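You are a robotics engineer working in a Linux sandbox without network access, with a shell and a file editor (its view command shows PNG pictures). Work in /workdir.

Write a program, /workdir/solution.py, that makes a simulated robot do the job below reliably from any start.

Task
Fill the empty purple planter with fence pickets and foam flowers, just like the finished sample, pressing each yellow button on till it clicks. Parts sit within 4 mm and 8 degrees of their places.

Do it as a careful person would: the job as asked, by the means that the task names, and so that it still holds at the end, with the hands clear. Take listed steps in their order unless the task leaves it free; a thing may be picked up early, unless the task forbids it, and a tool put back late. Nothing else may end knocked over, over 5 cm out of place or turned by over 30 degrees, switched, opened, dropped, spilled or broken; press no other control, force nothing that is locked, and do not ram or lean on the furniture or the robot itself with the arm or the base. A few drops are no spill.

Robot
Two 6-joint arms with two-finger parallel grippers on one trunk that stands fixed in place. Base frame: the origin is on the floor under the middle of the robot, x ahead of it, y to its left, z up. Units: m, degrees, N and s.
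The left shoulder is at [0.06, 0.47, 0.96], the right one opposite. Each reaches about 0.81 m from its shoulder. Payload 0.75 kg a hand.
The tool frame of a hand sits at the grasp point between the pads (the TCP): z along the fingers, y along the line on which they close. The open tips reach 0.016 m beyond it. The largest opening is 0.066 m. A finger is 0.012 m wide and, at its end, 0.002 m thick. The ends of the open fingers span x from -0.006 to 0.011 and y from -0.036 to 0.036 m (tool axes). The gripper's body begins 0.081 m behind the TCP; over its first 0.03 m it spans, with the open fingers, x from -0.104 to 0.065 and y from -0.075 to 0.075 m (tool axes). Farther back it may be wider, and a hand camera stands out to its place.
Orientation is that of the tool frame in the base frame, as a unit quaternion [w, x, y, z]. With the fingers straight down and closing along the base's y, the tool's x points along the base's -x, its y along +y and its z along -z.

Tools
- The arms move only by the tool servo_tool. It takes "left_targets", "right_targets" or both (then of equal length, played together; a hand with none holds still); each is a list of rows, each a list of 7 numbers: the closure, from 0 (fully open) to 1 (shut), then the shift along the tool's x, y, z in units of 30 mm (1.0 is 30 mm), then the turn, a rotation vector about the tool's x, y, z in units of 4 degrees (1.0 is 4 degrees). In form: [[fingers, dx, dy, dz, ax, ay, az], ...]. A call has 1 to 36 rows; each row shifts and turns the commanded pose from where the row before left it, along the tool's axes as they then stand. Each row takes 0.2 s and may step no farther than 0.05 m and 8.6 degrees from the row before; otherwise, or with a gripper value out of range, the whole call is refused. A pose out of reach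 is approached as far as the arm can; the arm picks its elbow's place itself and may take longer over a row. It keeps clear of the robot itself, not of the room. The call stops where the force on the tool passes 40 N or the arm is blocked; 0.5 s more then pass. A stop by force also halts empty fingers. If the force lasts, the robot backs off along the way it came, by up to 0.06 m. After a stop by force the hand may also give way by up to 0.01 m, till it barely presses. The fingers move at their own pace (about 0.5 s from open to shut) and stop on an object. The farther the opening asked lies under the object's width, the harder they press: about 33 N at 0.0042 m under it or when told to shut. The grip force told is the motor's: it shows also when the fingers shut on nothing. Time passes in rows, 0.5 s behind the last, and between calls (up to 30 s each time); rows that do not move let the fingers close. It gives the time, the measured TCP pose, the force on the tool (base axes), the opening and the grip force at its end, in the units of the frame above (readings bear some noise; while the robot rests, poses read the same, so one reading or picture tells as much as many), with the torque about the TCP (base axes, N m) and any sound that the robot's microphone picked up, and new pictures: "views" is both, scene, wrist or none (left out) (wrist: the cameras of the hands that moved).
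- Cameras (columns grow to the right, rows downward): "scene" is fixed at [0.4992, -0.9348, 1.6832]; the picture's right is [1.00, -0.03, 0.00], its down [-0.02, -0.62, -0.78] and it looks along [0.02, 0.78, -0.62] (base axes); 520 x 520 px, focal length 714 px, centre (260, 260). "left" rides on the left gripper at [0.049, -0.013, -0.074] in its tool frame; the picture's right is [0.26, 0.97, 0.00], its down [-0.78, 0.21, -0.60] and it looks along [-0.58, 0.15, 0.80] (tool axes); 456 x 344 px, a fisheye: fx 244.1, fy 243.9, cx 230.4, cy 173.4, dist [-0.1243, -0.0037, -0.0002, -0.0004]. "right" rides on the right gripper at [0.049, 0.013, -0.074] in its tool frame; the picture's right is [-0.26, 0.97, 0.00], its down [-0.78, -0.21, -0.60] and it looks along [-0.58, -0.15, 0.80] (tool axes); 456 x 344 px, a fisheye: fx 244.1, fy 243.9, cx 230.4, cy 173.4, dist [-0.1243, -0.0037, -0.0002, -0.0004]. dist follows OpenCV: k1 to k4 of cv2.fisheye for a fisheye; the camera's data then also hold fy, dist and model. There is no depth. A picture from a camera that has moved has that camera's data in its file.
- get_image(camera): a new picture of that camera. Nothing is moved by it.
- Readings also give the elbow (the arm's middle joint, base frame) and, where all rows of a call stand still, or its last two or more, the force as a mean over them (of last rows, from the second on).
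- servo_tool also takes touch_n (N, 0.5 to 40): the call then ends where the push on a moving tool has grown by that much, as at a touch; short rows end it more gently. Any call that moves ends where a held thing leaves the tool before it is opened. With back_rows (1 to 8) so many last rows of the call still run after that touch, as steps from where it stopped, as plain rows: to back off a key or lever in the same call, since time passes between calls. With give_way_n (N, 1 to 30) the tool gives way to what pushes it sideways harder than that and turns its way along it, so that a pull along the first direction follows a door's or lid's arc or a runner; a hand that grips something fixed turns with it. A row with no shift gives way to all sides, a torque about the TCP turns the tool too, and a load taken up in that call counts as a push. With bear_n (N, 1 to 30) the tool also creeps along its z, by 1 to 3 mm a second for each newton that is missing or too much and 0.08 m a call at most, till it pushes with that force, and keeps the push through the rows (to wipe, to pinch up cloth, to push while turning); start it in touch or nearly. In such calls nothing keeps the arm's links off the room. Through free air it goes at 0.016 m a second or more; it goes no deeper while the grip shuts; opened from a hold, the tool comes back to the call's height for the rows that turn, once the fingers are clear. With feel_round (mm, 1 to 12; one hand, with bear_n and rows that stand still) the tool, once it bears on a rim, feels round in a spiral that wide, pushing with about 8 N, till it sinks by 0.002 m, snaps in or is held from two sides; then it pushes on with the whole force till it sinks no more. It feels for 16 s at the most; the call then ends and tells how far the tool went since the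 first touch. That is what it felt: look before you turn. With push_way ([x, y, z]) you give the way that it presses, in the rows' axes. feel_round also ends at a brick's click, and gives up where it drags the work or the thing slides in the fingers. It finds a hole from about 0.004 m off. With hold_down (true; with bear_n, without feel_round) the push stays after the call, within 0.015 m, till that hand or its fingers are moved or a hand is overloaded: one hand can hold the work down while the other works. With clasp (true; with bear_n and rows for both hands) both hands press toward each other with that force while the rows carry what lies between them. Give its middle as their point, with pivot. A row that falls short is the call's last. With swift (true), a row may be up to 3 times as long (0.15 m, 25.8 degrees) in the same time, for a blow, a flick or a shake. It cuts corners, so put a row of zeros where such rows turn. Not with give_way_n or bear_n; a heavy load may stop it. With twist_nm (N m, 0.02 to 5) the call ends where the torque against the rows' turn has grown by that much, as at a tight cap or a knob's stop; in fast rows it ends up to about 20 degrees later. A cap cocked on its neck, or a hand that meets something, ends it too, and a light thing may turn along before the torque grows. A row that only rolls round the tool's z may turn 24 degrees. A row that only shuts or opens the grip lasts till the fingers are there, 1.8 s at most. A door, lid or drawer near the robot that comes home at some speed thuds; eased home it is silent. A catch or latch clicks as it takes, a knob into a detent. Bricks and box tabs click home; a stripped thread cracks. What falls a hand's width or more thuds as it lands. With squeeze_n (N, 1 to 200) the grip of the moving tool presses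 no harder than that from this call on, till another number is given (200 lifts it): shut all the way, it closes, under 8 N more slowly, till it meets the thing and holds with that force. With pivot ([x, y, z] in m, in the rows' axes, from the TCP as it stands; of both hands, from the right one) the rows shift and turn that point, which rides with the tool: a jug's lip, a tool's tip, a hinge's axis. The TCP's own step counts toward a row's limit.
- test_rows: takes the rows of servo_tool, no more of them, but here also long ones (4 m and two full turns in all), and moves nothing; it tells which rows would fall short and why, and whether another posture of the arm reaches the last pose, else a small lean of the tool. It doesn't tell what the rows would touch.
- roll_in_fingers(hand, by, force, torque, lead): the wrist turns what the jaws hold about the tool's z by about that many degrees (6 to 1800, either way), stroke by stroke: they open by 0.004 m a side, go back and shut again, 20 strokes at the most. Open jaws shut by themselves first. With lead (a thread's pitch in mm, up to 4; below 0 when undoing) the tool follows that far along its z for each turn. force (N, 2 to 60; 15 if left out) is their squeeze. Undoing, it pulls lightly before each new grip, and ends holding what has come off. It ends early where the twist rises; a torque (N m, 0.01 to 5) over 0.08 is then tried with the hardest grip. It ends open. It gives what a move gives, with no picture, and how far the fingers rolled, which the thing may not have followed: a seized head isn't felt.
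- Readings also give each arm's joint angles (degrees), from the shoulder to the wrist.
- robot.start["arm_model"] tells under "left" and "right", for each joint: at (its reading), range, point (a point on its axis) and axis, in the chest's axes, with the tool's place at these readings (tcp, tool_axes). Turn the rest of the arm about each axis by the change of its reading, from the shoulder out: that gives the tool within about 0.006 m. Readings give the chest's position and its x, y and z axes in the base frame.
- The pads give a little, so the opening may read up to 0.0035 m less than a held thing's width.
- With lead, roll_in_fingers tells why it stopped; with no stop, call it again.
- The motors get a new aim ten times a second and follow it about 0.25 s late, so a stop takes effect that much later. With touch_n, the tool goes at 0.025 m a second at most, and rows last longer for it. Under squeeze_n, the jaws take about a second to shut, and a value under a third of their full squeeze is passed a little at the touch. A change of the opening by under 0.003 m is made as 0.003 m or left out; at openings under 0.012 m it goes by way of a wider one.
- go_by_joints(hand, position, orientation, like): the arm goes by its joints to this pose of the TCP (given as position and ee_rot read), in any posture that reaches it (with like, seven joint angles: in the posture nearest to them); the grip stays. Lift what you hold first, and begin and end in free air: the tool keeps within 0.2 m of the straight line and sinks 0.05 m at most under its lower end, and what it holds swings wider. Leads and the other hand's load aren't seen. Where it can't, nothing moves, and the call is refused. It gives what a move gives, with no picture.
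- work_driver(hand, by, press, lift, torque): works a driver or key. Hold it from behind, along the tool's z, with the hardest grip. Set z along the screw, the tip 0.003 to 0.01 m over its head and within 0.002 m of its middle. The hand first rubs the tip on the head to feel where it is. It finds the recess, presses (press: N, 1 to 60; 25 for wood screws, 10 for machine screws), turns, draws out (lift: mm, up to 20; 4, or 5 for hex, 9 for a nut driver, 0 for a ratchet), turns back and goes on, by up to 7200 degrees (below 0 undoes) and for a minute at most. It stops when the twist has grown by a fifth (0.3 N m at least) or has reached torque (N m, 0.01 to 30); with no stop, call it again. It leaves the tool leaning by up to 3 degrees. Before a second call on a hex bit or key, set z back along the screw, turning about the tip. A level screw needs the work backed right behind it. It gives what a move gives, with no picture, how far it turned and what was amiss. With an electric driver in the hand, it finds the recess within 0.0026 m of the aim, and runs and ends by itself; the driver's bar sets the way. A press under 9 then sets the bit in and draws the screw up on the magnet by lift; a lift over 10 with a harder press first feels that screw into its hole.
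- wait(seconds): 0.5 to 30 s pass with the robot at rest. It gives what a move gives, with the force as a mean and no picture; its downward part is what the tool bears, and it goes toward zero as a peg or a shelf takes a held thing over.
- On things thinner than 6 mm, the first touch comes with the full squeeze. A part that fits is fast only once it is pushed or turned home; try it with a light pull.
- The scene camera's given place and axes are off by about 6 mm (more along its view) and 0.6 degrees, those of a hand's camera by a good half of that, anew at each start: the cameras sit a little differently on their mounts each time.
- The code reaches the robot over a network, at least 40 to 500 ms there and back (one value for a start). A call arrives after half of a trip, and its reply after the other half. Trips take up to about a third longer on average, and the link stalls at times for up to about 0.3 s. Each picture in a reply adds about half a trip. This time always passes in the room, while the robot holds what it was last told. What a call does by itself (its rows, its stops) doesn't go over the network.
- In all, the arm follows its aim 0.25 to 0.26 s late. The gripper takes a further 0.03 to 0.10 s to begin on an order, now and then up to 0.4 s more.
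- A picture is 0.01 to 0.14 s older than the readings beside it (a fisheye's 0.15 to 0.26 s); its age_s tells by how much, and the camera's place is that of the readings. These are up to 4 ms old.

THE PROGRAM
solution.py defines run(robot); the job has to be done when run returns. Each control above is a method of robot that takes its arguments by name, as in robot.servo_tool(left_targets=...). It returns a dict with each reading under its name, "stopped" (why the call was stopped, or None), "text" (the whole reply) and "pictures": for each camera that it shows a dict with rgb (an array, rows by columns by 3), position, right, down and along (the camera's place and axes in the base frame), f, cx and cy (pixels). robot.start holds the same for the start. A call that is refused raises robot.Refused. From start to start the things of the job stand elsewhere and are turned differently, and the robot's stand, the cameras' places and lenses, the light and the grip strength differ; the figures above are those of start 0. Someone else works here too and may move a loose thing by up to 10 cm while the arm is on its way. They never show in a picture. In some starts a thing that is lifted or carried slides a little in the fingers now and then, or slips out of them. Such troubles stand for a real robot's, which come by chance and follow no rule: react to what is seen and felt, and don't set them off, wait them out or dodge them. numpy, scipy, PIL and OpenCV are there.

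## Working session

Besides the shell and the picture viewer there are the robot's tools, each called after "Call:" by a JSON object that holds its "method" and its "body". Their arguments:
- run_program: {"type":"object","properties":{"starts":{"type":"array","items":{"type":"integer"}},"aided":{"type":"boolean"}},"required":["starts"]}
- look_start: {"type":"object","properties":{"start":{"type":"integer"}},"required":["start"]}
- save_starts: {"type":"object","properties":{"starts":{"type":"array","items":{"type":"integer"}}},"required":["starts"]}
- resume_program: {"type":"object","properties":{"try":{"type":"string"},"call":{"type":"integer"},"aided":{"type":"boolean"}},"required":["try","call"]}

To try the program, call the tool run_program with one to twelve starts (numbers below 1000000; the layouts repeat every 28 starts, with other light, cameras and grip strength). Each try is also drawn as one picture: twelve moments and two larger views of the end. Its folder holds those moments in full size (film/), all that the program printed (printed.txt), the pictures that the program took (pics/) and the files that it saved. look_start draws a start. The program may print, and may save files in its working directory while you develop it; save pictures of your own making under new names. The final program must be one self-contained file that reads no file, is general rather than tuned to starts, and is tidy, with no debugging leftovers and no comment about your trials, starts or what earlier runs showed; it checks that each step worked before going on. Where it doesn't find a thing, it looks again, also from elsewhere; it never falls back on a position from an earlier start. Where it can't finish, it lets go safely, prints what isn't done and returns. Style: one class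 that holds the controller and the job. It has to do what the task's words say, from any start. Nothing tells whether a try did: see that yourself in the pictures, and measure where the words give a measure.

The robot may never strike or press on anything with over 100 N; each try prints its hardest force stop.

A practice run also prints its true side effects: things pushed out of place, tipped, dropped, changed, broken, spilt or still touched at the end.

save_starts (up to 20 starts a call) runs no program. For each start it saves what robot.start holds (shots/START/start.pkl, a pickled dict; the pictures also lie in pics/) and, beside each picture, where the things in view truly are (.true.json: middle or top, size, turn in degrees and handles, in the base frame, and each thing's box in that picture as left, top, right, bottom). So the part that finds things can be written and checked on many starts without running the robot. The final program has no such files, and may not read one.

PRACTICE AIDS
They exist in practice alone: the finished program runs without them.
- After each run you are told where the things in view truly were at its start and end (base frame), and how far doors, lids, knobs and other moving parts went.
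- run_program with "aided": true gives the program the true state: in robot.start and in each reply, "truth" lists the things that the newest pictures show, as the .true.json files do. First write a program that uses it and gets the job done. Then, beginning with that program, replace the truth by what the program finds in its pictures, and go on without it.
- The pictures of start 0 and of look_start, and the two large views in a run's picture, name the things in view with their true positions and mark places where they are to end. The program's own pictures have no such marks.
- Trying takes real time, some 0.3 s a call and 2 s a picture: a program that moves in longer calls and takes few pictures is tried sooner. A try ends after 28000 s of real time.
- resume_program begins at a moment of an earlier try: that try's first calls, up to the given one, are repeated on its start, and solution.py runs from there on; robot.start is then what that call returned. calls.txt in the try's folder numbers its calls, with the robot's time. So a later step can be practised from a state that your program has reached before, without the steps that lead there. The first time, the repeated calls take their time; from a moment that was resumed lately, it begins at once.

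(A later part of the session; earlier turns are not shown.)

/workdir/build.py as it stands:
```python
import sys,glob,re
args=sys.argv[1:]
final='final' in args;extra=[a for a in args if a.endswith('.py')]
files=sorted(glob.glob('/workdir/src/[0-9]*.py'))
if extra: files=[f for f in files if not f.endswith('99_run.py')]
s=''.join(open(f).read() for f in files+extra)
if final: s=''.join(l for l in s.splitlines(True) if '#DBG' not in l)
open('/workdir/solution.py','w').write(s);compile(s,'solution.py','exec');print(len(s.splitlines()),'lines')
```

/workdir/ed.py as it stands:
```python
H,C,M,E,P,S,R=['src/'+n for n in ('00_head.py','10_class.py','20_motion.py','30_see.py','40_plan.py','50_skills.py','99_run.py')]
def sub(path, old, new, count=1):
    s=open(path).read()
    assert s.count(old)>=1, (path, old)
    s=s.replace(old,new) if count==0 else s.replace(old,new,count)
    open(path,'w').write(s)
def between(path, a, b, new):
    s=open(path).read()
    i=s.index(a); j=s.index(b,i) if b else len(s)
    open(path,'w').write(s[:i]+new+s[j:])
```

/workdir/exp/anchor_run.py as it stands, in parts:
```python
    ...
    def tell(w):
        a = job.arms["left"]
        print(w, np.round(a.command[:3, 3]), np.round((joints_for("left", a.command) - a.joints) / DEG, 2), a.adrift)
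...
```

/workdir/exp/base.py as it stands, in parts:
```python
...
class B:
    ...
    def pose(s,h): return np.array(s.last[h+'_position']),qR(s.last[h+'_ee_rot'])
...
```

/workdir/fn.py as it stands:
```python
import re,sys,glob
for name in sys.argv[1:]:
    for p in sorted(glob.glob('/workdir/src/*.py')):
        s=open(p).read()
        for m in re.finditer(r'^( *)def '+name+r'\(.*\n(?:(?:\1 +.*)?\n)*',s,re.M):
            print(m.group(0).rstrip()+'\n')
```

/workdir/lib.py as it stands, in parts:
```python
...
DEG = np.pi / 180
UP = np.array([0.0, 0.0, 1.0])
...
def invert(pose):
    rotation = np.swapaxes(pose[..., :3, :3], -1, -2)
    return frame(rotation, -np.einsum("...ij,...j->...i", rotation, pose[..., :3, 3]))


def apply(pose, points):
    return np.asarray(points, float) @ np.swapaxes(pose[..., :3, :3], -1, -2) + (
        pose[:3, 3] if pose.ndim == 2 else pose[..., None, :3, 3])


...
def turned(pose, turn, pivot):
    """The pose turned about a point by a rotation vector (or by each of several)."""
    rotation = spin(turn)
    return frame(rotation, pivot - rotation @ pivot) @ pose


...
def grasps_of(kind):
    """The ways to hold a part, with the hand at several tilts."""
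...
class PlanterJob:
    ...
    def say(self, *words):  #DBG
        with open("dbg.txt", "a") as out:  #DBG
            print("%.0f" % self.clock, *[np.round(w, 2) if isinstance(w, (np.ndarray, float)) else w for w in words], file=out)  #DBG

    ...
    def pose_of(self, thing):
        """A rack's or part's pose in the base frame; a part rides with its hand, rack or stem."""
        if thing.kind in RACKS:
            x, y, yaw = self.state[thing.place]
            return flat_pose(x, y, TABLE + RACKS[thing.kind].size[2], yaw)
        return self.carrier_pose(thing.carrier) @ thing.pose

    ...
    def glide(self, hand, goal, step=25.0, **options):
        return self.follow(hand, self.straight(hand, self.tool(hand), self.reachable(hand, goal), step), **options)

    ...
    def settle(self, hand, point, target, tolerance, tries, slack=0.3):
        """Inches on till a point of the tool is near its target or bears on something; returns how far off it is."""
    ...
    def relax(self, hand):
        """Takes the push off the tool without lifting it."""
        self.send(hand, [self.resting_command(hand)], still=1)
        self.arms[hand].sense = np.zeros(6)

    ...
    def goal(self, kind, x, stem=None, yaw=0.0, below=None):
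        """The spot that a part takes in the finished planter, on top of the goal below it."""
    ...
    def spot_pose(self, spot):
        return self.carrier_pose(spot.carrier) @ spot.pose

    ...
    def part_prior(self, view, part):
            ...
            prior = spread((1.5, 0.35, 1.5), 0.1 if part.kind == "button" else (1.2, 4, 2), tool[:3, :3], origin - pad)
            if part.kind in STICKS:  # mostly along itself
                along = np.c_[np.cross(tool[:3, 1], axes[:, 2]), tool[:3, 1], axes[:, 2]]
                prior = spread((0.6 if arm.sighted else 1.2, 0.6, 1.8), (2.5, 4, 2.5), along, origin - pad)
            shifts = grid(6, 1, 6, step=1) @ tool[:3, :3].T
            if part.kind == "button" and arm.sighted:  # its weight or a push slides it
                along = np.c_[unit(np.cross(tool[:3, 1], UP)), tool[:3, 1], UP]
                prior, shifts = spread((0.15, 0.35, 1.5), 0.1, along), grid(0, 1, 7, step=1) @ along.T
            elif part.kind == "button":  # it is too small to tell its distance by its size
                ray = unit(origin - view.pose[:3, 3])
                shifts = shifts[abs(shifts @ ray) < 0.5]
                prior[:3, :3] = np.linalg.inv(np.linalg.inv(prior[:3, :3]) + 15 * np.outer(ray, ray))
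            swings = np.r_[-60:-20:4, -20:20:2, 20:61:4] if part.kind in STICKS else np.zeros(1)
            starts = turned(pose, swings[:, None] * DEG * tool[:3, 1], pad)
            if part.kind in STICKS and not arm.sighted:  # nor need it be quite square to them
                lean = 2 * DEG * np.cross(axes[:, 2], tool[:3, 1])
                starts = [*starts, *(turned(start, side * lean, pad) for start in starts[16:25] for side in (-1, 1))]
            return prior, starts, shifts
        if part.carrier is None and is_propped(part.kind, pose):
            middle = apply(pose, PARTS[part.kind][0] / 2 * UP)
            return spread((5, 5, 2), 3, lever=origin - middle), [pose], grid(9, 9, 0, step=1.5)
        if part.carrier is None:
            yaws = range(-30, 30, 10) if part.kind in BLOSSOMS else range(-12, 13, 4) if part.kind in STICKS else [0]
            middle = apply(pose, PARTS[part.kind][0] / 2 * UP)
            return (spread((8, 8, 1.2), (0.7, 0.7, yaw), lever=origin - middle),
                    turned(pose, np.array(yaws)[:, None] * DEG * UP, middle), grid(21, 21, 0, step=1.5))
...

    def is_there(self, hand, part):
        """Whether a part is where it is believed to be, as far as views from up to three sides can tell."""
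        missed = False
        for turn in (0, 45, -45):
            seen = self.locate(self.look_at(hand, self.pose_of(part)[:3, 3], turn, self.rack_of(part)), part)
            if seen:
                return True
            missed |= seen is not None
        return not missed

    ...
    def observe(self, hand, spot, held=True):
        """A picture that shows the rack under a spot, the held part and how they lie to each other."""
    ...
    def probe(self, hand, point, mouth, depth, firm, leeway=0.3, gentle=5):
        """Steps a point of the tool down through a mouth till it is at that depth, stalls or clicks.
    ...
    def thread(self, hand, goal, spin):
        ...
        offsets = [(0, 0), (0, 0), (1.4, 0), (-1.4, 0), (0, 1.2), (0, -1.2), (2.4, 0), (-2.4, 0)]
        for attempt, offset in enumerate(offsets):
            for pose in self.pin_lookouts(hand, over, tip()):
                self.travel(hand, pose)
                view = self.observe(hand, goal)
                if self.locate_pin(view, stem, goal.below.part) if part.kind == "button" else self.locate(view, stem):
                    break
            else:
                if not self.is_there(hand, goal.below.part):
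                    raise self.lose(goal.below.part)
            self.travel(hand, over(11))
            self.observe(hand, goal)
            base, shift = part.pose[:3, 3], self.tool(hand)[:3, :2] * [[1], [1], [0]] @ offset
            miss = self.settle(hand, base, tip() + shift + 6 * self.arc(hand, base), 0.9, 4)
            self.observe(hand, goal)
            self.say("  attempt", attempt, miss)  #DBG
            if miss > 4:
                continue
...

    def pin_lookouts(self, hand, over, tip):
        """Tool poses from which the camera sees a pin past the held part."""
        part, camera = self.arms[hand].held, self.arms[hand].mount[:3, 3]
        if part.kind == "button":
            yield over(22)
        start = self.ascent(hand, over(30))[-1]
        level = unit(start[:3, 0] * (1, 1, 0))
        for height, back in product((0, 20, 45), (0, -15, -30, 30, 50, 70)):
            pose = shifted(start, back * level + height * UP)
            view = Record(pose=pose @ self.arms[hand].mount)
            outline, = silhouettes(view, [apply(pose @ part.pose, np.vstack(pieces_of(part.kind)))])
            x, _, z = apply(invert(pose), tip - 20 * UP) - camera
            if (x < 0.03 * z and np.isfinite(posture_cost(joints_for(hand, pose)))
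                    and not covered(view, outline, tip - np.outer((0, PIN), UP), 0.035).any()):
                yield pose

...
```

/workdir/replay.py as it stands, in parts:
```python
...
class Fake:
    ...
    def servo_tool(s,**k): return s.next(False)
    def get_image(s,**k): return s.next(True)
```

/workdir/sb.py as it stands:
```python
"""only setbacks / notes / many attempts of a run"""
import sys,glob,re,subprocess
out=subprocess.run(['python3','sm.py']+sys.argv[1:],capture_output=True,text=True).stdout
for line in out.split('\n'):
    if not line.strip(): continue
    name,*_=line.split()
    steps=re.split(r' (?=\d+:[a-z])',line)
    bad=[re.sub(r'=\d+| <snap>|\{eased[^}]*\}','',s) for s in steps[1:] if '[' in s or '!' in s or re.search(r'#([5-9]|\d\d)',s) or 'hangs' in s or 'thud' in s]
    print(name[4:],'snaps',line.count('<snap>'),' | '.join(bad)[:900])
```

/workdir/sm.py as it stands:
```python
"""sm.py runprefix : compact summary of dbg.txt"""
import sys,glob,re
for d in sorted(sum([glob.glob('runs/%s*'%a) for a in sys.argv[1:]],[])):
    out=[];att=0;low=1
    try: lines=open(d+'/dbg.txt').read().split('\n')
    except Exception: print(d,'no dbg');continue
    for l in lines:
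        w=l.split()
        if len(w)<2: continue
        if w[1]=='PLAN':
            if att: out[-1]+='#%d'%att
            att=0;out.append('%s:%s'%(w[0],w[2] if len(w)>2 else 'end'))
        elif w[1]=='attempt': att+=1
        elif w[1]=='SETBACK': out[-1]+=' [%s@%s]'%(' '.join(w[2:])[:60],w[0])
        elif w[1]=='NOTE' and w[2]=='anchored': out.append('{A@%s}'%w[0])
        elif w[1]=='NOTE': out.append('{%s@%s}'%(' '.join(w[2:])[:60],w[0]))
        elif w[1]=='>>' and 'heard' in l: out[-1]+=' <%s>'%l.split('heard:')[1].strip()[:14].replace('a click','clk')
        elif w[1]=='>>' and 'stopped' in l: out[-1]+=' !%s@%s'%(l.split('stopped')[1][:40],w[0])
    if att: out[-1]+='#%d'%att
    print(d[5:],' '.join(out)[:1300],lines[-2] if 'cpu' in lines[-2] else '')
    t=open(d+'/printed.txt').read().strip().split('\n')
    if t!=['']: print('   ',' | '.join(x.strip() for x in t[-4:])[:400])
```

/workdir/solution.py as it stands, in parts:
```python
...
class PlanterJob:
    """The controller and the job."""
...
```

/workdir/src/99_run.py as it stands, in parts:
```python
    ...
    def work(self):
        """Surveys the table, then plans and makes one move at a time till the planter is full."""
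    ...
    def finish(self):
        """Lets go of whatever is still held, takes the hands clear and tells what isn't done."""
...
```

```bash
cd /workdir
sed -i '/#DBG HOOK/d' src/*.py
cat > /tmp/e.py <<'EOF'
from ed import *
sub(S,'''    def is_there(self, hand, part):
        """Whether a part is where it is believed to be, as far as views from up to three sides can tell."""
        missed = False
''','''    def is_there(self, hand, part, missed=False):
        """Whether a part is where it is believed to be, as far as views from up to three sides can tell."""
''')
sub(S,'''                if not self.is_there(hand, goal.below.part):
''','''                if not self.is_there(hand, goal.below.part, missed=True):
''')
sub(S,'''                if part.kind == "button":
                    if self.clicks == clicks:
                        self.probe(hand, base, upright, 10.5 + attempt / 2, 14 + 2.5 * attempt)
                    if self.clicks > clicks:
                        self.relax(hand)
                        self.observe(hand, goal)
                        seat = self.spot_pose(goal)[:3, 3] * (1, 1, 0) + self.pose_of(part)[:3, 3] * UP
                        self.settle(hand, part.pose[:3, 3], seat, 1.0, 4, slack=0.5)
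                        return
''','''                if part.kind == "button" and (self.clicks > clicks or self.press_on(hand, upright, attempt)):
                    self.relax(hand)
                    self.observe(hand, goal)
                    seat = self.spot_pose(goal)[:3, 3] * (1, 1, 0) + self.pose_of(part)[:3, 3] * UP
                    self.settle(hand, part.pose[:3, 3], seat, 1.0, 4, slack=0.5)
                    return
''')
sub(S,'''    def pin_lookouts(self''','''    def press_on(self, hand, tip, attempt):
        """Presses the held button down the pin with that tip; whether it has clicked.

        One that has gone onto the pin lightly and then jams sits askew between the pads, so the hand rocks it."""
        arm, clicks = self.arms[hand], self.clicks
        base = arm.held.pose[:3, 3]
        for rock in (0, 6, -12) if arm.force[2] < 9 else (0,):
            if rock:
                self.say("NOTE rock", rock)  #DBG
                tool = self.tool(hand)
                self.glide(hand, turned(tool, rock * DEG * tool[:3, 1], apply(tool, base)), still=1, learn=False)
            if self.clicks == clicks:
                self.probe(hand, base, tip, 10.5 + attempt / 2, 14 + 2.5 * attempt)
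            if self.clicks > clicks:
                return True
        return False

    def pin_lookouts(self''')
EOF
PYTHONPATH=.:$PYTHONPATH python3 /tmp/e.py; python3 fn.py follow straight reachable turned; python3 - <<'EOF'
import glob,re
# in thread, how many lookouts failed before one succeeded (part present)?
from collections import Counter
C=Counter()
for run in sorted(glob.glob('runs/04[0-9]_*')+glob.glob('runs/05*_*')):
    if 'start325' in run: continue
    try: lines=open(run+'/dbg.txt').read().split('\n')
    except: continue
    held=None;n=0;last=None
    for l in lines:
        w=l.split()
        if len(w)<3: continue
        if w[1] in('PLAN','SETBACK','LOST'): held=None;n=0
        if w[1]=='attempt' and held:
            C[n]+=1
            if n>=3: print(run[5:],w[0],held,n)
            n=0
        if w[1]=='locate':
            if ' held ' in l: held=' '.join(w[3:w.index('held')]); held=held if 'blossom' in held or 'button' in held else None
            elif held and '*' not in l: n+=1
print(C)
EOF
```

```text
    def follow(self, hand, path, learn=True, **options):
        """Moves through true joint angles, leading each joint by what its friction holds it back."""
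        arm, errors = self.arms[hand], self.joint_errors(hand)
        reached, moved, commands = self.true_joints(hand), np.zeros(6, bool), []
        aim = joints_for(hand, arm.command)
        for joints in path:
            going = abs(joints - reached) > 0.04 * DEG
            arm.sense = np.where(going, np.sign(joints - reached), arm.sense)
            reached, moved = np.where(going, joints, reached), moved | going
            lead = gravity_lead(hand, joints) + arm.bias + arm.sense * FRICTION_LAG
            aim = np.where(going, joints - errors + lead, aim)
            commands.append(tool_pose(hand, aim))
        reply = self.send(hand, commands, **options)
        if learn and not reply["stopped"]:
            bias = np.clip(self.lead(hand) - arm.sense * FRICTION_LAG, -2 * DEG, 2 * DEG)
            arm.bias = np.where(moved, arm.bias + 0.35 * (bias - arm.bias), arm.bias)
        return reply

    def straight(hand, start, end, step=25.0):
        """Joint angles along a straight move of the tool."""
        twist = twist_between(start, end)
        count = int(max(np.linalg.norm(twist[:3]) / step, np.linalg.norm(twist[3:]) / (6 * DEG))) + 1
        return joints_for(hand, np.array([nudged(start, twist * (row + 1) / count) for row in range(count)]))

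    def reachable(self, hand, pose):
        """A tool pose, leant if need be about the foot of what the hand holds."""
        held = self.arms[hand].held
        return within_reach(hand, pose, (pose @ held.pose if held else pose)[:3, 3])

def turned(pose, turn, pivot):
    """The pose turned about a point by a rotation vector (or by each of several)."""
    rotation = spin(turn)
    return frame(rotation, pivot - rotation @ pivot) @ pose

Counter({0: 429})
```

```bash
cd /workdir; cat > /tmp/e.py <<'EOF'
from ed import *
sub(S,'''                self.say("NOTE rock", rock)  #DBG
''','''                self.say("NOTE rock", rock)  #DBG
                self.relax(hand)
''')
EOF
PYTHONPATH=.:$PYTHONPATH python3 /tmp/e.py; tail -22 src/99_run.py
cat > skew_hook.txt <<'EOF'


def run(robot):
    job = PlanterJob(robot)
    rng = np.random.default_rng(int(abs(robot.start["left_position"][0]) * 1e4))
    take = job.take

    def skew(hand, part, grasp):
        take(hand, part, grasp)
        if part.kind == "button":
            a = rng.choice([-8, -7, -6, 6, 7, 8])
            part.pose = turned(part.pose, a * DEG * np.array([0, 1., 0]), part.pose[:3, 3])
            job.say("NOTE skew", a)
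    job.take = skew
    try:
        job.work()
    except Exception as trouble:
        traceback.print_exc()
    job.finish()
    pickle.dump(job.log, open("log.pkl", "wb"))
    pickle.dump(dict(robot.start), open("start.pkl", "wb"))
EOF
python3 build.py; cat skew_hook.txt >> solution.py; python3 -c "import solution"
```

```text
                except (Setback, self.robot.Refused) as trouble:
                    print("The %s hand may not be clear: %s." % (hand, trouble.args[0]))
        if not self.goals:
            print("Not done: nothing was put into the planter.")
        for goal in self.goals:
            if goal.part is None:
                print("Not done: the %s at %+d mm along the planter." % (goal.kind, goal.x))
            elif goal.kind in BLOSSOMS and np.linalg.norm(self.lean_of(goal)) > 4:
                print("Not done: the flower with the %s leans." % goal.kind)


def run(robot):
    job = PlanterJob(robot)
    try:
        job.work()
    except Exception as trouble:
        traceback.print_exc()  #DBG
        print("The job was broken off: %s." % trouble)
    job.finish()
    job.say("cpu", time.process_time())  #DBG
    pickle.dump(job.log, open("log.pkl", "wb"))  #DBG
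    pickle.dump(dict(robot.start), open("start.pkl", "wb"))  #DBG
2420 lines
```

Call:
{"method": "run_program", "body": {"starts": [329,330,331,332], "aided": true}}

```text
start 329: the program ran to its end; ended at 960 s after 686 calls; force stops 0; side effects: none; picture: runs/052_start329/film.png
truly, at the start (base frame, m): doll planter middle [0.433, 0.089, 0.778], turned -87.0 degrees; short fence picket middle [0.466, -0.148, 0.816], turned -96.0 degrees; tall fence picket middle [0.46, -0.192, 0.828], turned -96.0 degrees; tall fence picket middle [0.474, -0.058, 0.828], turned -96.0 degrees; short fence picket middle [0.47, -0.103, 0.816], turned -96.0 degrees; medium flower stem middle [0.429, -0.121, 0.81], turned -96.0 degrees; foam blossom middle [0.293, -0.054, 0.764], turned 168.0 degrees; tall flower stem middle [0.424, -0.176, 0.823], turned -96.0 degrees; foam blossom middle [0.318, 0.331, 0.764], turned -165.0 degrees; short flower stem middle [0.435, -0.067, 0.799], turned -96.0 degrees; foam blossom middle [0.297, 0.242, 0.764], turned 45.0 degrees; flower button middle [0.361, -0.051, 0.766], turned 18.0 degrees; flower button middle [0.347, 0.161, 0.766], turned 148.0 degrees; flower button middle [0.346, -0.106, 0.766], turned 35.0 degrees; stick holder middle [0.451, -0.124, 0.771], turned -96.0 degrees; glue gun trigger middle [0.594, -0.063, 0.775], slid to -0.0 (shut 0.0, open 0.01)
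truly, at the end (base frame, m): doll planter middle [0.433, 0.089, 0.778], turned -86.0 degrees; short fence picket middle [0.453, 0.158, 0.822], turned -86.0 degrees; tall fence picket middle [0.459, 0.068, 0.834], turned -86.0 degrees; tall fence picket middle [0.453, 0.113, 0.834], turned -86.0 degrees; short fence picket middle [0.459, 0.024, 0.822], turned -86.0 degrees; medium flower stem middle [0.418, 0.143, 0.819], turned -118.0 degrees; foam blossom middle [0.417, 0.143, 0.856], turned -145.0 degrees; tall flower stem middle [0.42, 0.088, 0.832], turned -24.0 degrees; foam blossom middle [0.42, 0.089, 0.881], turned -84.0 degrees; short flower stem middle [0.424, 0.034, 0.808], turned -96.0 degrees; foam blossom middle [0.424, 0.034, 0.834], turned -81.0 degrees; flower button middle [0.418, 0.143, 0.866], turned 53.0 degrees; flower button middle [0.424, 0.034, 0.844], turned 139.0 degrees; flower button middle [0.42, 0.088, 0.891], turned 85.0 degrees; sample planter middle [0.457, 0.316, 0.829], turned -95.0 degrees; foam strip middle [0.583, 0.52, 0.761], turned -95.0 degrees
truly, parts that move: glue gun trigger slides from 0 (shut) to 10 (open) mm: -0 at the start, -0 to -0 on the way, -0 at the end; punch lever turns from 0 (shut) to 20 (open) degrees: -0 at the start, -0 to -0 on the way, -0 at the end; punch ram slides from 0 (shut) to 22 (open) mm: 22 at the start, 22 to 22 on the way, 22 at the end; punch catch drawer slides from 0 (shut) to 62 (open) mm: 0 at the start, 0 to 0 on the way, 0 at the end; right desk drawer slides from 0 (shut) to 320 (open) mm: 0 at the start, 0 to 0 on the way, 0 at the end

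start 330: the program ran to its end; ended at 983 s after 763 calls; force stops 0; side effects: none; picture: runs/052_start330/film.png
truly, at the start (base frame, m): doll planter middle [0.457, 0.086, 0.778], turned -73.0 degrees; short fence picket middle [0.457, -0.146, 0.816], turned -91.0 degrees; tall fence picket middle [0.456, -0.191, 0.828], turned -91.0 degrees; tall fence picket middle [0.459, -0.056, 0.828], turned -91.0 degrees; short fence picket middle [0.459, -0.101, 0.816], turned -91.0 degrees; medium flower stem middle [0.419, -0.122, 0.81], turned -91.0 degrees; foam blossom middle [0.346, 0.106, 0.764], turned 109.0 degrees; tall flower stem middle [0.418, -0.177, 0.823], turned -91.0 degrees; foam blossom middle [0.259, 0.056, 0.764], turned 121.0 degrees; short flower stem middle [0.42, -0.067, 0.799], turned -91.0 degrees; foam blossom middle [0.304, 0.215, 0.764], turned 143.0 degrees; flower button middle [0.321, 0.045, 0.766], turned 120.0 degrees; flower button middle [0.287, -0.051, 0.766], turned -122.0 degrees; flower button middle [0.511, -0.063, 0.766], turned -164.0 degrees; stick holder middle [0.441, -0.123, 0.771], turned -91.0 degrees; glue gun trigger middle [0.594, -0.063, 0.775], slid to -0.0 (shut 0.0, open 0.01)
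truly, at the end (base frame, m): doll planter middle [0.457, 0.086, 0.778], turned -73.0 degrees; short fence picket middle [0.461, 0.157, 0.822], turned -73.0 degrees; tall fence picket middle [0.484, 0.07, 0.834], turned -73.0 degrees; tall fence picket middle [0.476, 0.115, 0.834], turned -73.0 degrees; short fence picket middle [0.499, 0.028, 0.822], turned -72.0 degrees; foam blossom middle [0.43, 0.135, 0.856], turned 163.0 degrees; tall flower stem middle [0.445, 0.082, 0.832], turned -5.0 degrees; foam blossom middle [0.444, 0.082, 0.881], turned -70.0 degrees; short flower stem middle [0.461, 0.03, 0.808], turned -28.0 degrees; foam blossom middle [0.461, 0.03, 0.834], turned -73.0 degrees; flower button middle [0.429, 0.135, 0.866], turned 162.0 degrees; flower button middle [0.445, 0.082, 0.891], turned -159.0 degrees; flower button middle [0.461, 0.03, 0.844], turned -117.0 degrees; sample planter middle [0.363, 0.409, 0.829], turned -81.0 degrees; foam strip middle [0.583, 0.52, 0.761], turned -95.0 degrees; foam strip middle [0.579, 0.465, 0.761], turned -91.0 degrees
truly, parts that move: glue gun trigger slides from 0 (shut) to 10 (open) mm: -0 at the start, -0 to -0 on the way, -0 at the end; punch lever turns from 0 (shut) to 20 (open) degrees: -0 at the start, -0 to -0 on the way, -0 at the end; punch ram slides from 0 (shut) to 22 (open) mm: 22 at the start, 22 to 22 on the way, 22 at the end; punch catch drawer slides from 0 (shut) to 62 (open) mm: 0 at the start, 0 to 0 on the way, 0 at the end; right desk drawer slides from 0 (shut) to 320 (open) mm: 0 at the start, 0 to 0 on the way, 0 at the end

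start 331: the program ran to its end; ended at 1074 s after 760 calls; force stops 0; side effects: none; picture: runs/052_start331/film.png
truly, at the start (base frame, m): doll planter middle [0.467, 0.147, 0.778], turned -78.0 degrees; short fence picket middle [0.374, -0.116, 0.816], turned -104.0 degrees; tall fence picket middle [0.362, -0.16, 0.828], turned -104.0 degrees; tall fence picket middle [0.394, -0.029, 0.828], turned -104.0 degrees; short fence picket middle [0.384, -0.073, 0.816], turned -104.0 degrees; medium flower stem middle [0.341, -0.085, 0.81], turned -104.0 degrees; foam blossom middle [0.243, 0.103, 0.764], turned 117.0 degrees; tall flower stem middle [0.328, -0.139, 0.823], turned -104.0 degrees; foam blossom middle [0.318, 0.3, 0.764], turned -50.0 degrees; short flower stem middle [0.354, -0.032, 0.799], turned -104.0 degrees; foam blossom middle [0.313, 0.186, 0.764], turned 110.0 degrees; flower button middle [0.328, 0.095, 0.766], turned 119.0 degrees; flower button middle [0.341, 0.051, 0.766], turned -138.0 degrees; flower button middle [0.447, -0.222, 0.766], turned 87.0 degrees; stick holder middle [0.362, -0.091, 0.771], turned -104.0 degrees; sample planter middle [0.431, 0.391, 0.829], turned -91.0 degrees
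truly, at the end (base frame, m): doll planter middle [0.467, 0.146, 0.778], turned -80.0 degrees; short fence picket middle [0.504, 0.083, 0.822], turned 100.0 degrees; tall fence picket middle [0.485, 0.171, 0.834], turned -80.0 degrees; tall fence picket middle [0.497, 0.128, 0.834], turned -80.0 degrees; short fence picket middle [0.479, 0.216, 0.822], turned -79.0 degrees; medium flower stem middle [0.446, 0.198, 0.819], turned -77.0 degrees; foam blossom middle [0.447, 0.198, 0.856], turned 162.0 degrees; tall flower stem middle [0.456, 0.143, 0.832], turned 9.0 degrees; foam blossom middle [0.455, 0.143, 0.881], turned -20.0 degrees; short flower stem middle [0.465, 0.089, 0.808], turned -35.0 degrees; foam blossom middle [0.465, 0.089, 0.834], turned 99.0 degrees; flower button middle [0.456, 0.143, 0.891], turned 143.0 degrees; flower button middle [0.446, 0.198, 0.866], turned -125.0 degrees; flower button middle [0.465, 0.089, 0.844], turned 120.0 degrees; sample planter middle [0.431, 0.391, 0.829], turned -91.0 degrees; foam strip middle [0.583, 0.52, 0.761], turned -95.0 degrees
truly, parts that move: glue gun trigger slides from 0 (shut) to 10 (open) mm: -0 at the start, -0 to -0 on the way, -0 at the end; punch lever turns from 0 (shut) to 20 (open) degrees: -0 at the start, -0 to -0 on the way, -0 at the end; punch ram slides from 0 (shut) to 22 (open) mm: 22 at the start, 22 to 22 on the way, 22 at the end; punch catch drawer slides from 0 (shut) to 62 (open) mm: 0 at the start, 0 to 0 on the way, 0 at the end; right desk drawer slides from 0 (shut) to 320 (open) mm: 0 at the start, 0 to 0 on the way, 0 at the end
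Setback: the pink blossom is not where it should be.
Setback: the button is not where it should be.

start 332: the program ran to its end; ended at 1105 s after 872 calls; force stops 0; side effects: none; picture: runs/052_start332/film.png
truly, at the start (base frame, m): doll planter middle [0.478, 0.124, 0.778], turned -94.0 degrees; short fence picket middle [0.47, -0.136, 0.816], turned -94.0 degrees; tall fence picket middle [0.467, -0.181, 0.828], turned -94.0 degrees; tall fence picket middle [0.476, -0.046, 0.828], turned -94.0 degrees; short fence picket middle [0.473, -0.091, 0.816], turned -94.0 degrees; medium flower stem middle [0.433, -0.111, 0.81], turned -94.0 degrees; foam blossom middle [0.358, -0.102, 0.764], turned -54.0 degrees; tall flower stem middle [0.43, -0.166, 0.823], turned -94.0 degrees; foam blossom middle [0.338, 0.107, 0.764], turned 1.0 degrees; short flower stem middle [0.437, -0.056, 0.799], turned -94.0 degrees; foam blossom middle [0.282, 0.236, 0.764], turned 20.0 degrees; flower button middle [0.373, 0.187, 0.766], turned 77.0 degrees; flower button middle [0.273, 0.053, 0.766], turned 140.0 degrees; flower button middle [0.398, 0.089, 0.766], turned 18.0 degrees; punch lever middle [0.617, 0.235, 0.847], turned to -0.0 degrees (shut 0.0, open 20.0); stick holder middle [0.455, -0.112, 0.771], turned -94.0 degrees
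truly, at the end (base frame, m): doll planter middle [0.478, 0.125, 0.778], turned -93.0 degrees; short fence picket middle [0.506, 0.191, 0.822], turned -93.0 degrees; tall fence picket middle [0.501, 0.102, 0.834], turned -93.0 degrees; tall fence picket middle [0.504, 0.147, 0.834], turned -93.0 degrees; short fence picket middle [0.497, 0.057, 0.822], turned -93.0 degrees; medium flower stem middle [0.468, 0.18, 0.819], turned -110.0 degrees; foam blossom middle [0.468, 0.18, 0.856], turned 25.0 degrees; tall flower stem middle [0.467, 0.126, 0.832], turned -30.0 degrees; foam blossom middle [0.466, 0.126, 0.881], turned 24.0 degrees; short flower stem middle [0.463, 0.072, 0.808], turned -46.0 degrees; foam blossom middle [0.463, 0.072, 0.834], turned 148.0 degrees; flower button middle [0.468, 0.18, 0.866], turned 99.0 degrees; flower button middle [0.467, 0.126, 0.891], turned 124.0 degrees; flower button middle [0.463, 0.072, 0.844], turned 78.0 degrees; sample planter middle [0.375, 0.388, 0.829], turned -63.0 degrees; foam strip middle [0.583, 0.52, 0.761], turned -95.0 degrees
truly, parts that move: punch lever turns from 0 (shut) to 20 (open) degrees: -0 at the start, -0 to -0 on the way, -0 at the end; glue gun trigger slides from 0 (shut) to 10 (open) mm: -0 at the start, -0 to -0 on the way, -0 at the end; punch ram slides from 0 (shut) to 22 (open) mm: 22 at the start, 22 to 22 on the way, 22 at the end; punch catch drawer slides from 0 (shut) to 62 (open) mm: 0 at the start, 0 to 0 on the way, 0 at the end; right desk drawer slides from 0 (shut) to 320 (open) mm: 0 at the start, 0 to 0 on the way, 0 at the end
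```

```bash
cd /workdir; python3 sb.py 052 | cut -c1-700; python3 bt.py 052; python3 dv.py 052
```

```text
start329 snaps 3 
start330 snaps 3 684:tst+0:R48/8#5
start331 snaps 3 657:pbl-55:L42/42 [the pink blossom is not where it should be@672] | 911:bbu+55:R36/17 [the button is not where it should be@941] {attitude 0 [0.95 0.79 0.95]@993}
ack: snaps 0 
start332 snaps 3 272:tpi+22:R18/20>h-67#5 | 510:spi-67:L48/20#6
12 attempts 12 snaps 0 deep without snap
snap tilt [0 0 0 0 0 1 3 5 2 1]
snap depth pct [5.55  6.062 8.095 8.549 8.81 ] force [ 5.8   6.04  9.35 11.45 20.1 ]
052_start329 heads [0.8 1.3 1.1] tilt [0, 0, 0] picket 2.7 | true [-0.9 -1. ] seen [-1.4 -0.6]
052_start330 heads [0.6 1.6 0.6] tilt [0, 0, 0] picket 2.9 | true [ 0.  -1.6] seen [-0.6 -0.8]
4 tries; pct 50/90/100
[[0.9 1.3 1.  2.6]
 [1.3 1.5 1.2 2.9]
 [1.4 1.6 1.3 2.9]]
over 4: [0 0 0 0] over 3: [0 0 0 0]
```

```bash
cd /workdir; uptime; ps aux --sort=-%cpu | head -5 | cut -c1-160; grep -E "cpu" runs/050_start31*/dbg.txt | head -3; ls -la --time-style=full-iso runs/052_start*/log.pkl | cut -c30-; awk '$0 ~ /28[0-9]\.|29[0-4]\./' runs/051_start325/calls.txt | head -24 | cut -c1-120; grep -B12 -A1 snap runs/051_start325/dbg.txt | grep -E "probe|snap" | tail -24 | cut -c1-110
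```

```text
 09:46:15 up 19:46,  0 users,  load average: 0.13, 0.37, 0.47
USER       PID %CPU %MEM    VSZ   RSS TTY      STAT START   TIME COMMAND
root         1  0.6  0.3  67244 15212 ?        S<Ll Dec25   7:54 /process_api --firecracker-init --addr 0.0.0.0:2024 --max-ws-buffer-size 32768 --block-local-co
root      4246  0.6  0.0      0     0 ?        I    Dec25   6:15 [kdamond.0]
root     16880  0.0  0.0      0     0 ?        I    08:49   0:02 [kworker/0:1-virtio_vsock]
runs/050_start312/dbg.txt:984 cpu 108.21
runs/050_start313/dbg.txt:1518 cpu 123.91
runs/050_start314/dbg.txt:1335 cpu 110.71
16186 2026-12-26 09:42:10.718245812 +0000 runs/052_start329/log.pkl
04229 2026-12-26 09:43:23.602248476 +0000 runs/052_start330/log.pkl
93662 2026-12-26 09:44:11.530250228 +0000 runs/052_start331/log.pkl
54565 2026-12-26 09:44:59.122251967 +0000 runs/052_start332/log.pkl
193 280.0 s servo_tool
194 280.8 s servo_tool
195 281.7 s servo_tool
196 282.5 s servo_tool
197 283.3 s servo_tool
198 284.2 s servo_tool
199 285.0 s servo_tool
200 285.8 s servo_tool
201 286.6 s servo_tool
202 287.5 s servo_tool
203 288.3 s servo_tool
204 290.3 s servo_tool
205 290.5 s get_image
206 293.6 s servo_tool
207 293.8 s get_image
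781 1280.3 s servo_tool
782 1281.1 s servo_tool
783 1281.3 s get_image
784 1282.3 s servo_tool
785 1283.1 s servo_tool
786 1284.0 s servo_tool
787 1284.8 s servo_tool
788 1285.6 s servo_tool
789 1286.5 s servo_tool
1710    probe [-0.41  0.31  1.3 ] off 0.53 step 0.0 force 0.2 [-10.9 -14.5  -2.4]
1711    probe [-0.49  1.08  3.42] off 1.07 step 0.0 force 0.2 [-14.9 -18.8  -2.7]
1712    probe [0.97 0.08 3.17] off 0.80 step 0.0 force 0.2 [-13.8 -16.1  -3.9]
1713    probe [ 0.81 -0.42  2.96] off 0.90 step 0.0 force 0.2 [-10.4 -15.   -4. ]
1713    probe [-0.03  0.77  4.63] off 0.53 step 0.0 force 0.2 [-13.4 -19.1  -3.9]
1714    probe [-0.27  0.97  4.59] off 0.83 step 2.0 force 1.4 [ 8.8 11.6  2.3]
1715    probe [-0.34 -0.08  1.11] off 0.44 step 2.0 force 0.0 [ 9.  13.6  2.6]
1716    probe [-0.15 -0.03  1.02] off 0.24 step 0.0 force 0.0 [4.5 8.1 3.1]
1717    probe [ 0.35 -0.47 -0.65] off 0.58 step 2.0 force 0.2 [ 7.6 11.   3.3]
1718    probe [ 0.49 -0.65 -2.76] off 0.79 step 2.0 force 0.0 [8.1 9.9 2.8]
1718    probe [-0.21  0.43 -4.07] off 0.76 step 2.0 force 0.4 [6.  6.6 5.6]
1719    >> heard: snap
1719    probe [-0.92 -0.44 -7.24] off 0.46 step 2.0 force 0.0 [15.4 23.3  3.6]
1762    probe [-0.59  1.17  5.46] off 1.29 step 2.0 force 1.1 [8.4 7.6 2.9]
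1762    probe [-0.21  0.24  2.68] off 0.46 step 2.0 force 0.0 [6.1 7.4 4.6]
1763    probe [ 0.58 -0.53  2.5 ] off 0.83 step 0.0 force 0.0 [-4.1 -3.3  3.8]
1764    probe [0.37 0.16 0.86] off 0.29 step 0.0 force 0.0 [-10.8 -11.4   2.2]
1765    probe [0.72 0.45 0.09] off 0.83 step 2.0 force 0.8 [6.1 5.5 4.4]
1766    probe [ 0.19 -0.22 -1.6 ] off 0.36 step 2.0 force 0.2 [6.8 8.  3.9]
1766    probe [ 0.06  0.13 -1.95] off 0.40 step 2.0 force 1.3 [-10.2 -10.8   2.5]
1767    probe [ 0.08  0.32 -6.18] off 1.17 step 5.3 force 0.7 [-18.6 -17.9   1.1]
1768    probe [ 0.2   0.62 -7.12] off 1.63 step 3.0 force 1.4 [14.8 13.5  4.5]
1769    >> heard: snap
1769    probe [ 0.02  0.84 -8.45] off 1.92 step 5.3 force 2.6 [17.3 18.8  6.1]
```

```bash
cd /workdir; cp solution.py /tmp/sol_skew.py; python3 - <<'EOF'
import solution as s, numpy as np
for g in s.grasps_of("button"): print(round(np.degrees(np.arccos(-g.pose[2,2]))), s.invert(g.pose)[:3,3].round(1))
EOF
cat > solution.py <<'EOF'
import numpy as np
from scipy.spatial.transform import Rotation as Ro
def run(robot):
    q = robot.start["left_ee_rot"]
    state = {"R": Ro.from_quat([*q[1:], q[0]]).as_matrix()}
    def note(tag, r):
        q = r["left_ee_rot"]; state["R"] = Ro.from_quat([*q[1:], q[0]]).as_matrix()
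        print(tag, np.round(np.array(r["left_position"]) * 1e3, 1), r["left_force"], "SNAP" if "snap" in r["text"] else "", r["stopped"])
        return "snap" in r["text"]
    def look():
        r = robot.get_image(camera="left")
        print("   ", [(t["name"][-7:], [round(c * 1e3) for c in t["centre"]], t["tilt"]) for t in r["truth"] if np.linalg.norm(np.array(t["centre"][:2]) - (0.472, 0.133)) < 0.02])
    def move(dz):
        d = state["R"].T @ (0, 0, dz) / 30
        return note("move %+.0f" % dz, robot.servo_tool(left_targets=[[1, *map(float, d), 0, 0, 0]], views="none"))
    look()
    for rock in (6, -12):
        move(14)
        if note("rock %d" % rock, robot.servo_tool(left_targets=[[1, 0, 0, 0, 0, rock / 8, 0]] * 2 + [[1] + [0] * 6], pivot=[0.004, 0, 0.0185], views="none")): return look()
        look()
        for _ in range(4):
            if move(-3.5): return look()
        look()
    for _ in range(4):
        if move(-3.5): return look()
    look()
EOF
```

```text
0 [ 3.9 -0.  18.6]
10 [ 5.5 -0.  19.3]
18 [ 7.  -0.  19.5]
25 [ 8.2 -0.  19.4]
31 [ 9.2 -0.  19. ]
36 [ 9.9 -0.  18.6]
42 [10.7 -0.  18. ]
```

```bash
cd /workdir; sed -i 's/pivot=\[0.004, 0, 0.0185\]/pivot=[0.0085, 0, 0.0178]/' solution.py; python3 fn.py tip_grasp grasp
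```

```text
def tip_grasp(heading, tilt, lowest, width, cost=0.0):
    """A grasp with the very ends of the fingers, which reach down to that height."""
    sine, cosine = np.sin(tilt * DEG), np.cos(tilt * DEG)
    return grasp(heading, tilt, (PAD_X + 2 * sine, 12), lowest + 5.3 * cosine + (5.6 - 2 * sine) * sine, width, cost)

def grasp(heading, tilt, pad, height, width, cost):
    """A grasp in a part's frame that puts a point of the pads on the part's axis, at that height."""
    rotation = tool_rotation(heading * DEG, tilt * DEG)
    pad = np.array([pad[0], 0.0, pad[1]])
    return Record(pose=frame(rotation, height * UP - rotation @ pad), pad=pad, width=width,
                  opening=max(width + 13, 24 * (width == 8)), cost=cost + 1.2 * (min(abs(tilt), 80) / 35) ** 2)
```

Call:
{"method": "resume_program", "body": {"try": "051_start325", "call": 203, "aided": true}}

```text
start 325: the program ran to its end; ended at 291 s after 4 calls; force stops 0; side effects: fb button is still touched; picture: runs/053_start325/film.png
truly, at the start (base frame, m): doll planter middle [0.481, 0.077, 0.778], turned 112.0 degrees; short fence picket middle [0.515, -0.192, 0.816], turned -89.0 degrees; tall fence picket middle [0.514, -0.237, 0.828], turned -89.0 degrees; tall fence picket middle [0.513, -0.102, 0.828], turned -89.0 degrees; short fence picket middle [0.514, -0.147, 0.816], turned -89.0 degrees; medium flower stem middle [0.475, -0.17, 0.81], turned -89.0 degrees; foam blossom middle [0.374, 0.094, 0.764], turned 88.0 degrees; tall flower stem middle [0.476, -0.225, 0.823], turned -89.0 degrees; foam blossom middle [0.342, 0.024, 0.764], turned 76.0 degrees; short flower stem middle [0.475, -0.115, 0.799], turned -89.0 degrees; foam blossom middle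 [0.339, 0.159, 0.764], turned 56.0 degrees; flower button middle [0.613, -0.255, 0.766], turned 127.0 degrees; flower button middle [0.32, -0.154, 0.766], turned -21.0 degrees; flower button middle [0.328, -0.233, 0.766], turned 31.0 degrees; stick holder middle [0.497, -0.17, 0.771], turned -89.0 degrees; sample planter middle [0.412, 0.349, 0.829], turned -117.0 degrees
truly, at the end (base frame, m): doll planter middle [0.481, 0.077, 0.778], turned 112.0 degrees; short fence picket middle [0.514, -0.191, 0.816], turned -89.0 degrees; tall fence picket middle [0.514, -0.236, 0.828], turned -89.0 degrees; tall fence picket middle [0.511, -0.101, 0.828], turned -89.0 degrees; short fence picket middle [0.513, -0.146, 0.816], turned -89.0 degrees; medium flower stem middle [0.474, -0.169, 0.81], turned -89.0 degrees; foam blossom middle [0.374, 0.094, 0.764], turned 88.0 degrees; tall flower stem middle [0.476, -0.224, 0.823], turned -89.0 degrees; foam blossom middle [0.342, 0.024, 0.764], turned 76.0 degrees; short flower stem middle [0.471, 0.135, 0.808], turned -40.0 degrees; foam blossom middle [0.47, 0.137, 0.833], turned 50.0 degrees; flower button middle [0.613, -0.255, 0.766], turned 127.0 degrees; flower button middle [0.469, 0.138, 0.842], turned 24.0 degrees; flower button middle [0.328, -0.233, 0.766], turned 31.0 degrees; punch catch drawer middle [0.622, 0.185, 0.769], slid to 0.0 (shut 0.0, open 0.062); punch ram middle [0.64, 0.185, 0.794], slid to 0.022 (shut 0.0, open 0.022)
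truly, parts that move: glue gun trigger slides from 0 (shut) to 10 (open) mm: -0 at the start, -0 to -0 on the way, -0 at the end; punch lever turns from 0 (shut) to 20 (open) degrees: -0 at the start, -0 to -0 on the way, -0 at the end; punch catch drawer slides from 0 (shut) to 62 (open) mm: 0 at the start, 0 to 0 on the way, 0 at the end; punch ram slides from 0 (shut) to 22 (open) mm: 22 at the start, 22 to 22 on the way, 22 at the end; right desk drawer slides from 0 (shut) to 320 (open) mm: 0 at the start, 0 to 0 on the way, 0 at the end
    [('er stem', [473, 132, 808], 3), ('blossom', [475, 132, 833], 5), (' button', [475, 132, 842], 8)]
move +14 [465.7 140.  859.7] [1.0, 0.2, 11.6]  None
rock 6 [465.4 141.1 859.8] [-9.5, 8.7, 13.2] SNAP None
    [('er stem', [470, 134, 808], 6), ('blossom', [470, 137, 833], 10), (' button', [469, 138, 842], 11)]
```

```bash
cd /workdir
cat > /tmp/e.py <<'EOF'
from ed import *
sub(S,'''        One that has gone onto the pin lightly and then jams sits askew between the pads, so the hand rocks it."""''','''        If it has gone onto the pin lightly but doesn't click, the hand rocks it both ways."""''')
EOF
PYTHONPATH=.:$PYTHONPATH python3 /tmp/e.py; python3 build.py; python3 - <<'EOF'
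s=open('solution.py').read()
a="(0, 6, -12) if arm.force[2] < 9 else (0,)"
assert a in s
open('solution.py','w').write(s.replace(a,"((6, -12), (-6, 12))[clicks % 2]"))
EOF
python3 -c "import solution"
```

```text
2420 lines
```

Call:
{"method": "run_program", "body": {"starts": [333,334], "aided": true}}

```text
start 333: the program ran to its end; ended at 1132 s after 758 calls; force stops 0; side effects: none; picture: runs/054_start333/film.png
truly, at the start (base frame, m): doll planter middle [0.48, 0.113, 0.778], turned -88.0 degrees; short fence picket middle [0.419, -0.121, 0.816], turned -84.0 degrees; tall fence picket middle [0.423, -0.166, 0.828], turned -84.0 degrees; tall fence picket middle [0.41, -0.031, 0.828], turned -84.0 degrees; short fence picket middle [0.415, -0.076, 0.816], turned -84.0 degrees; medium flower stem middle [0.378, -0.102, 0.81], turned -84.0 degrees; foam blossom middle [0.37, 0.112, 0.764], turned -2.0 degrees; tall flower stem middle [0.384, -0.157, 0.823], turned -84.0 degrees; foam blossom middle [0.395, 0.205, 0.764], turned 72.0 degrees; short flower stem middle [0.373, -0.048, 0.799], turned -84.0 degrees; foam blossom middle [0.319, 0.299, 0.764], turned 58.0 degrees; flower button middle [0.309, -0.137, 0.766], turned 115.0 degrees; flower button middle [0.265, -0.083, 0.766], turned -33.0 degrees; flower button middle [0.483, -0.205, 0.766], turned -47.0 degrees; sample planter middle [0.442, 0.342, 0.829], turned -88.0 degrees; stick holder middle [0.4, -0.1, 0.771], turned -84.0 degrees
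truly, at the end (base frame, m): doll planter middle [0.48, 0.113, 0.778], turned -88.0 degrees; short fence picket middle [0.505, 0.047, 0.822], turned -88.0 degrees; tall fence picket middle [0.505, 0.137, 0.834], turned -88.0 degrees; tall fence picket middle [0.505, 0.091, 0.834], turned -87.0 degrees; short fence picket middle [0.501, 0.182, 0.822], turned -88.0 degrees; foam blossom middle [0.467, 0.168, 0.856], turned 38.0 degrees; foam blossom middle [0.468, 0.112, 0.881], turned 96.0 degrees; foam blossom middle [0.47, 0.057, 0.834], turned -147.0 degrees; flower button middle [0.466, 0.168, 0.866], turned -172.0 degrees; flower button middle [0.468, 0.112, 0.891], turned 96.0 degrees; flower button middle [0.47, 0.057, 0.844], turned 2.0 degrees; sample planter middle [0.442, 0.342, 0.829], turned -88.0 degrees; foam strip middle [0.583, 0.52, 0.761], turned -95.0 degrees; foam strip middle [0.579, 0.465, 0.761], turned -91.0 degrees; foam strip middle [0.575, 0.41, 0.761], turned -87.0 degrees; middle right desk drawer middle [0.421, 0.599, 0.649], slid to 0.0 (shut 0.0, open 0.32)
truly, parts that move: glue gun trigger slides from 0 (shut) to 10 (open) mm: -0 at the start, -0 to -0 on the way, -0 at the end; punch lever turns from 0 (shut) to 20 (open) degrees: -0 at the start, -0 to -0 on the way, -0 at the end; punch ram slides from 0 (shut) to 22 (open) mm: 22 at the start, 22 to 22 on the way, 22 at the end; punch catch drawer slides from 0 (shut) to 62 (open) mm: 0 at the start, 0 to 0 on the way, 0 at the end; middle right desk drawer slides from 0 (shut) to 320 (open) mm: 0 at the start, 0 to 0 on the way, 0 at the end

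start 334: the program ran to its end; ended at 871 s after 662 calls; force stops 0; side effects: none; picture: runs/054_start334/film.png
truly, at the start (base frame, m): doll planter middle [0.482, 0.004, 0.778], turned -91.0 degrees; short fence picket middle [0.486, -0.253, 0.816], turned -90.0 degrees; tall fence picket middle [0.485, -0.298, 0.828], turned -90.0 degrees; tall fence picket middle [0.485, -0.163, 0.828], turned -90.0 degrees; short fence picket middle [0.486, -0.208, 0.816], turned -90.0 degrees; medium flower stem middle [0.447, -0.231, 0.81], turned -90.0 degrees; foam blossom middle [0.397, -0.082, 0.764], turned -179.0 degrees; tall flower stem middle [0.447, -0.286, 0.823], turned -90.0 degrees; foam blossom middle [0.379, 0.067, 0.764], turned -36.0 degrees; short flower stem middle [0.447, -0.176, 0.799], turned -90.0 degrees; foam blossom middle [0.286, 0.027, 0.764], turned 2.0 degrees; flower button middle [0.364, -0.025, 0.766], turned 113.0 degrees; flower button middle [0.438, 0.139, 0.766], turned 6.0 degrees; flower button middle [0.309, -0.07, 0.766], turned 81.0 degrees; stick holder middle [0.469, -0.231, 0.771], turned -90.0 degrees; glue gun trigger middle [0.594, -0.163, 0.775], slid to -0.0 (shut 0.0, open 0.01)
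truly, at the end (base frame, m): doll planter middle [0.481, 0.006, 0.778], turned -91.0 degrees; short fence picket middle [0.506, 0.073, 0.822], turned 88.0 degrees; tall fence picket middle [0.504, -0.017, 0.834], turned -91.0 degrees; tall fence picket middle [0.503, 0.029, 0.834], turned -91.0 degrees; short fence picket middle [0.503, -0.061, 0.822], turned -91.0 degrees; medium flower stem middle [0.47, 0.061, 0.819], turned -31.0 degrees; foam blossom middle [0.469, 0.061, 0.856], turned -151.0 degrees; tall flower stem middle [0.469, 0.005, 0.832], turned -108.0 degrees; foam blossom middle [0.469, 0.004, 0.881], turned -32.0 degrees; short flower stem middle [0.468, -0.049, 0.808], turned -94.0 degrees; foam blossom middle [0.467, -0.049, 0.834], turned -93.0 degrees; flower button middle [0.47, 0.061, 0.866], turned 155.0 degrees; flower button middle [0.47, 0.004, 0.891], turned -21.0 degrees; flower button middle [0.468, -0.049, 0.844], turned 36.0 degrees; sample planter middle [0.436, 0.318, 0.829], turned -68.0 degrees; foam strip middle [0.583, 0.42, 0.761], turned -95.0 degrees
truly, parts that move: glue gun trigger slides from 0 (shut) to 10 (open) mm: -0 at the start, -0 to -0 on the way, -0 at the end; punch lever turns from 0 (shut) to 20 (open) degrees: -0 at the start, -0 to -0 on the way, -0 at the end; punch ram slides from 0 (shut) to 22 (open) mm: 22 at the start, 22 to 22 on the way, 22 at the end; glue gun switch slides from 0 (shut) to 9 (open) mm: 0 at the start, 0 to 0 on the way, 0 at the end; punch catch drawer slides from 0 (shut) to 62 (open) mm: 0 at the start, 0 to 0 on the way, 0 at the end; right desk drawer slides from 0 (shut) to 320 (open) mm: 0 at the start, 0 to 0 on the way, 0 at the end
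```

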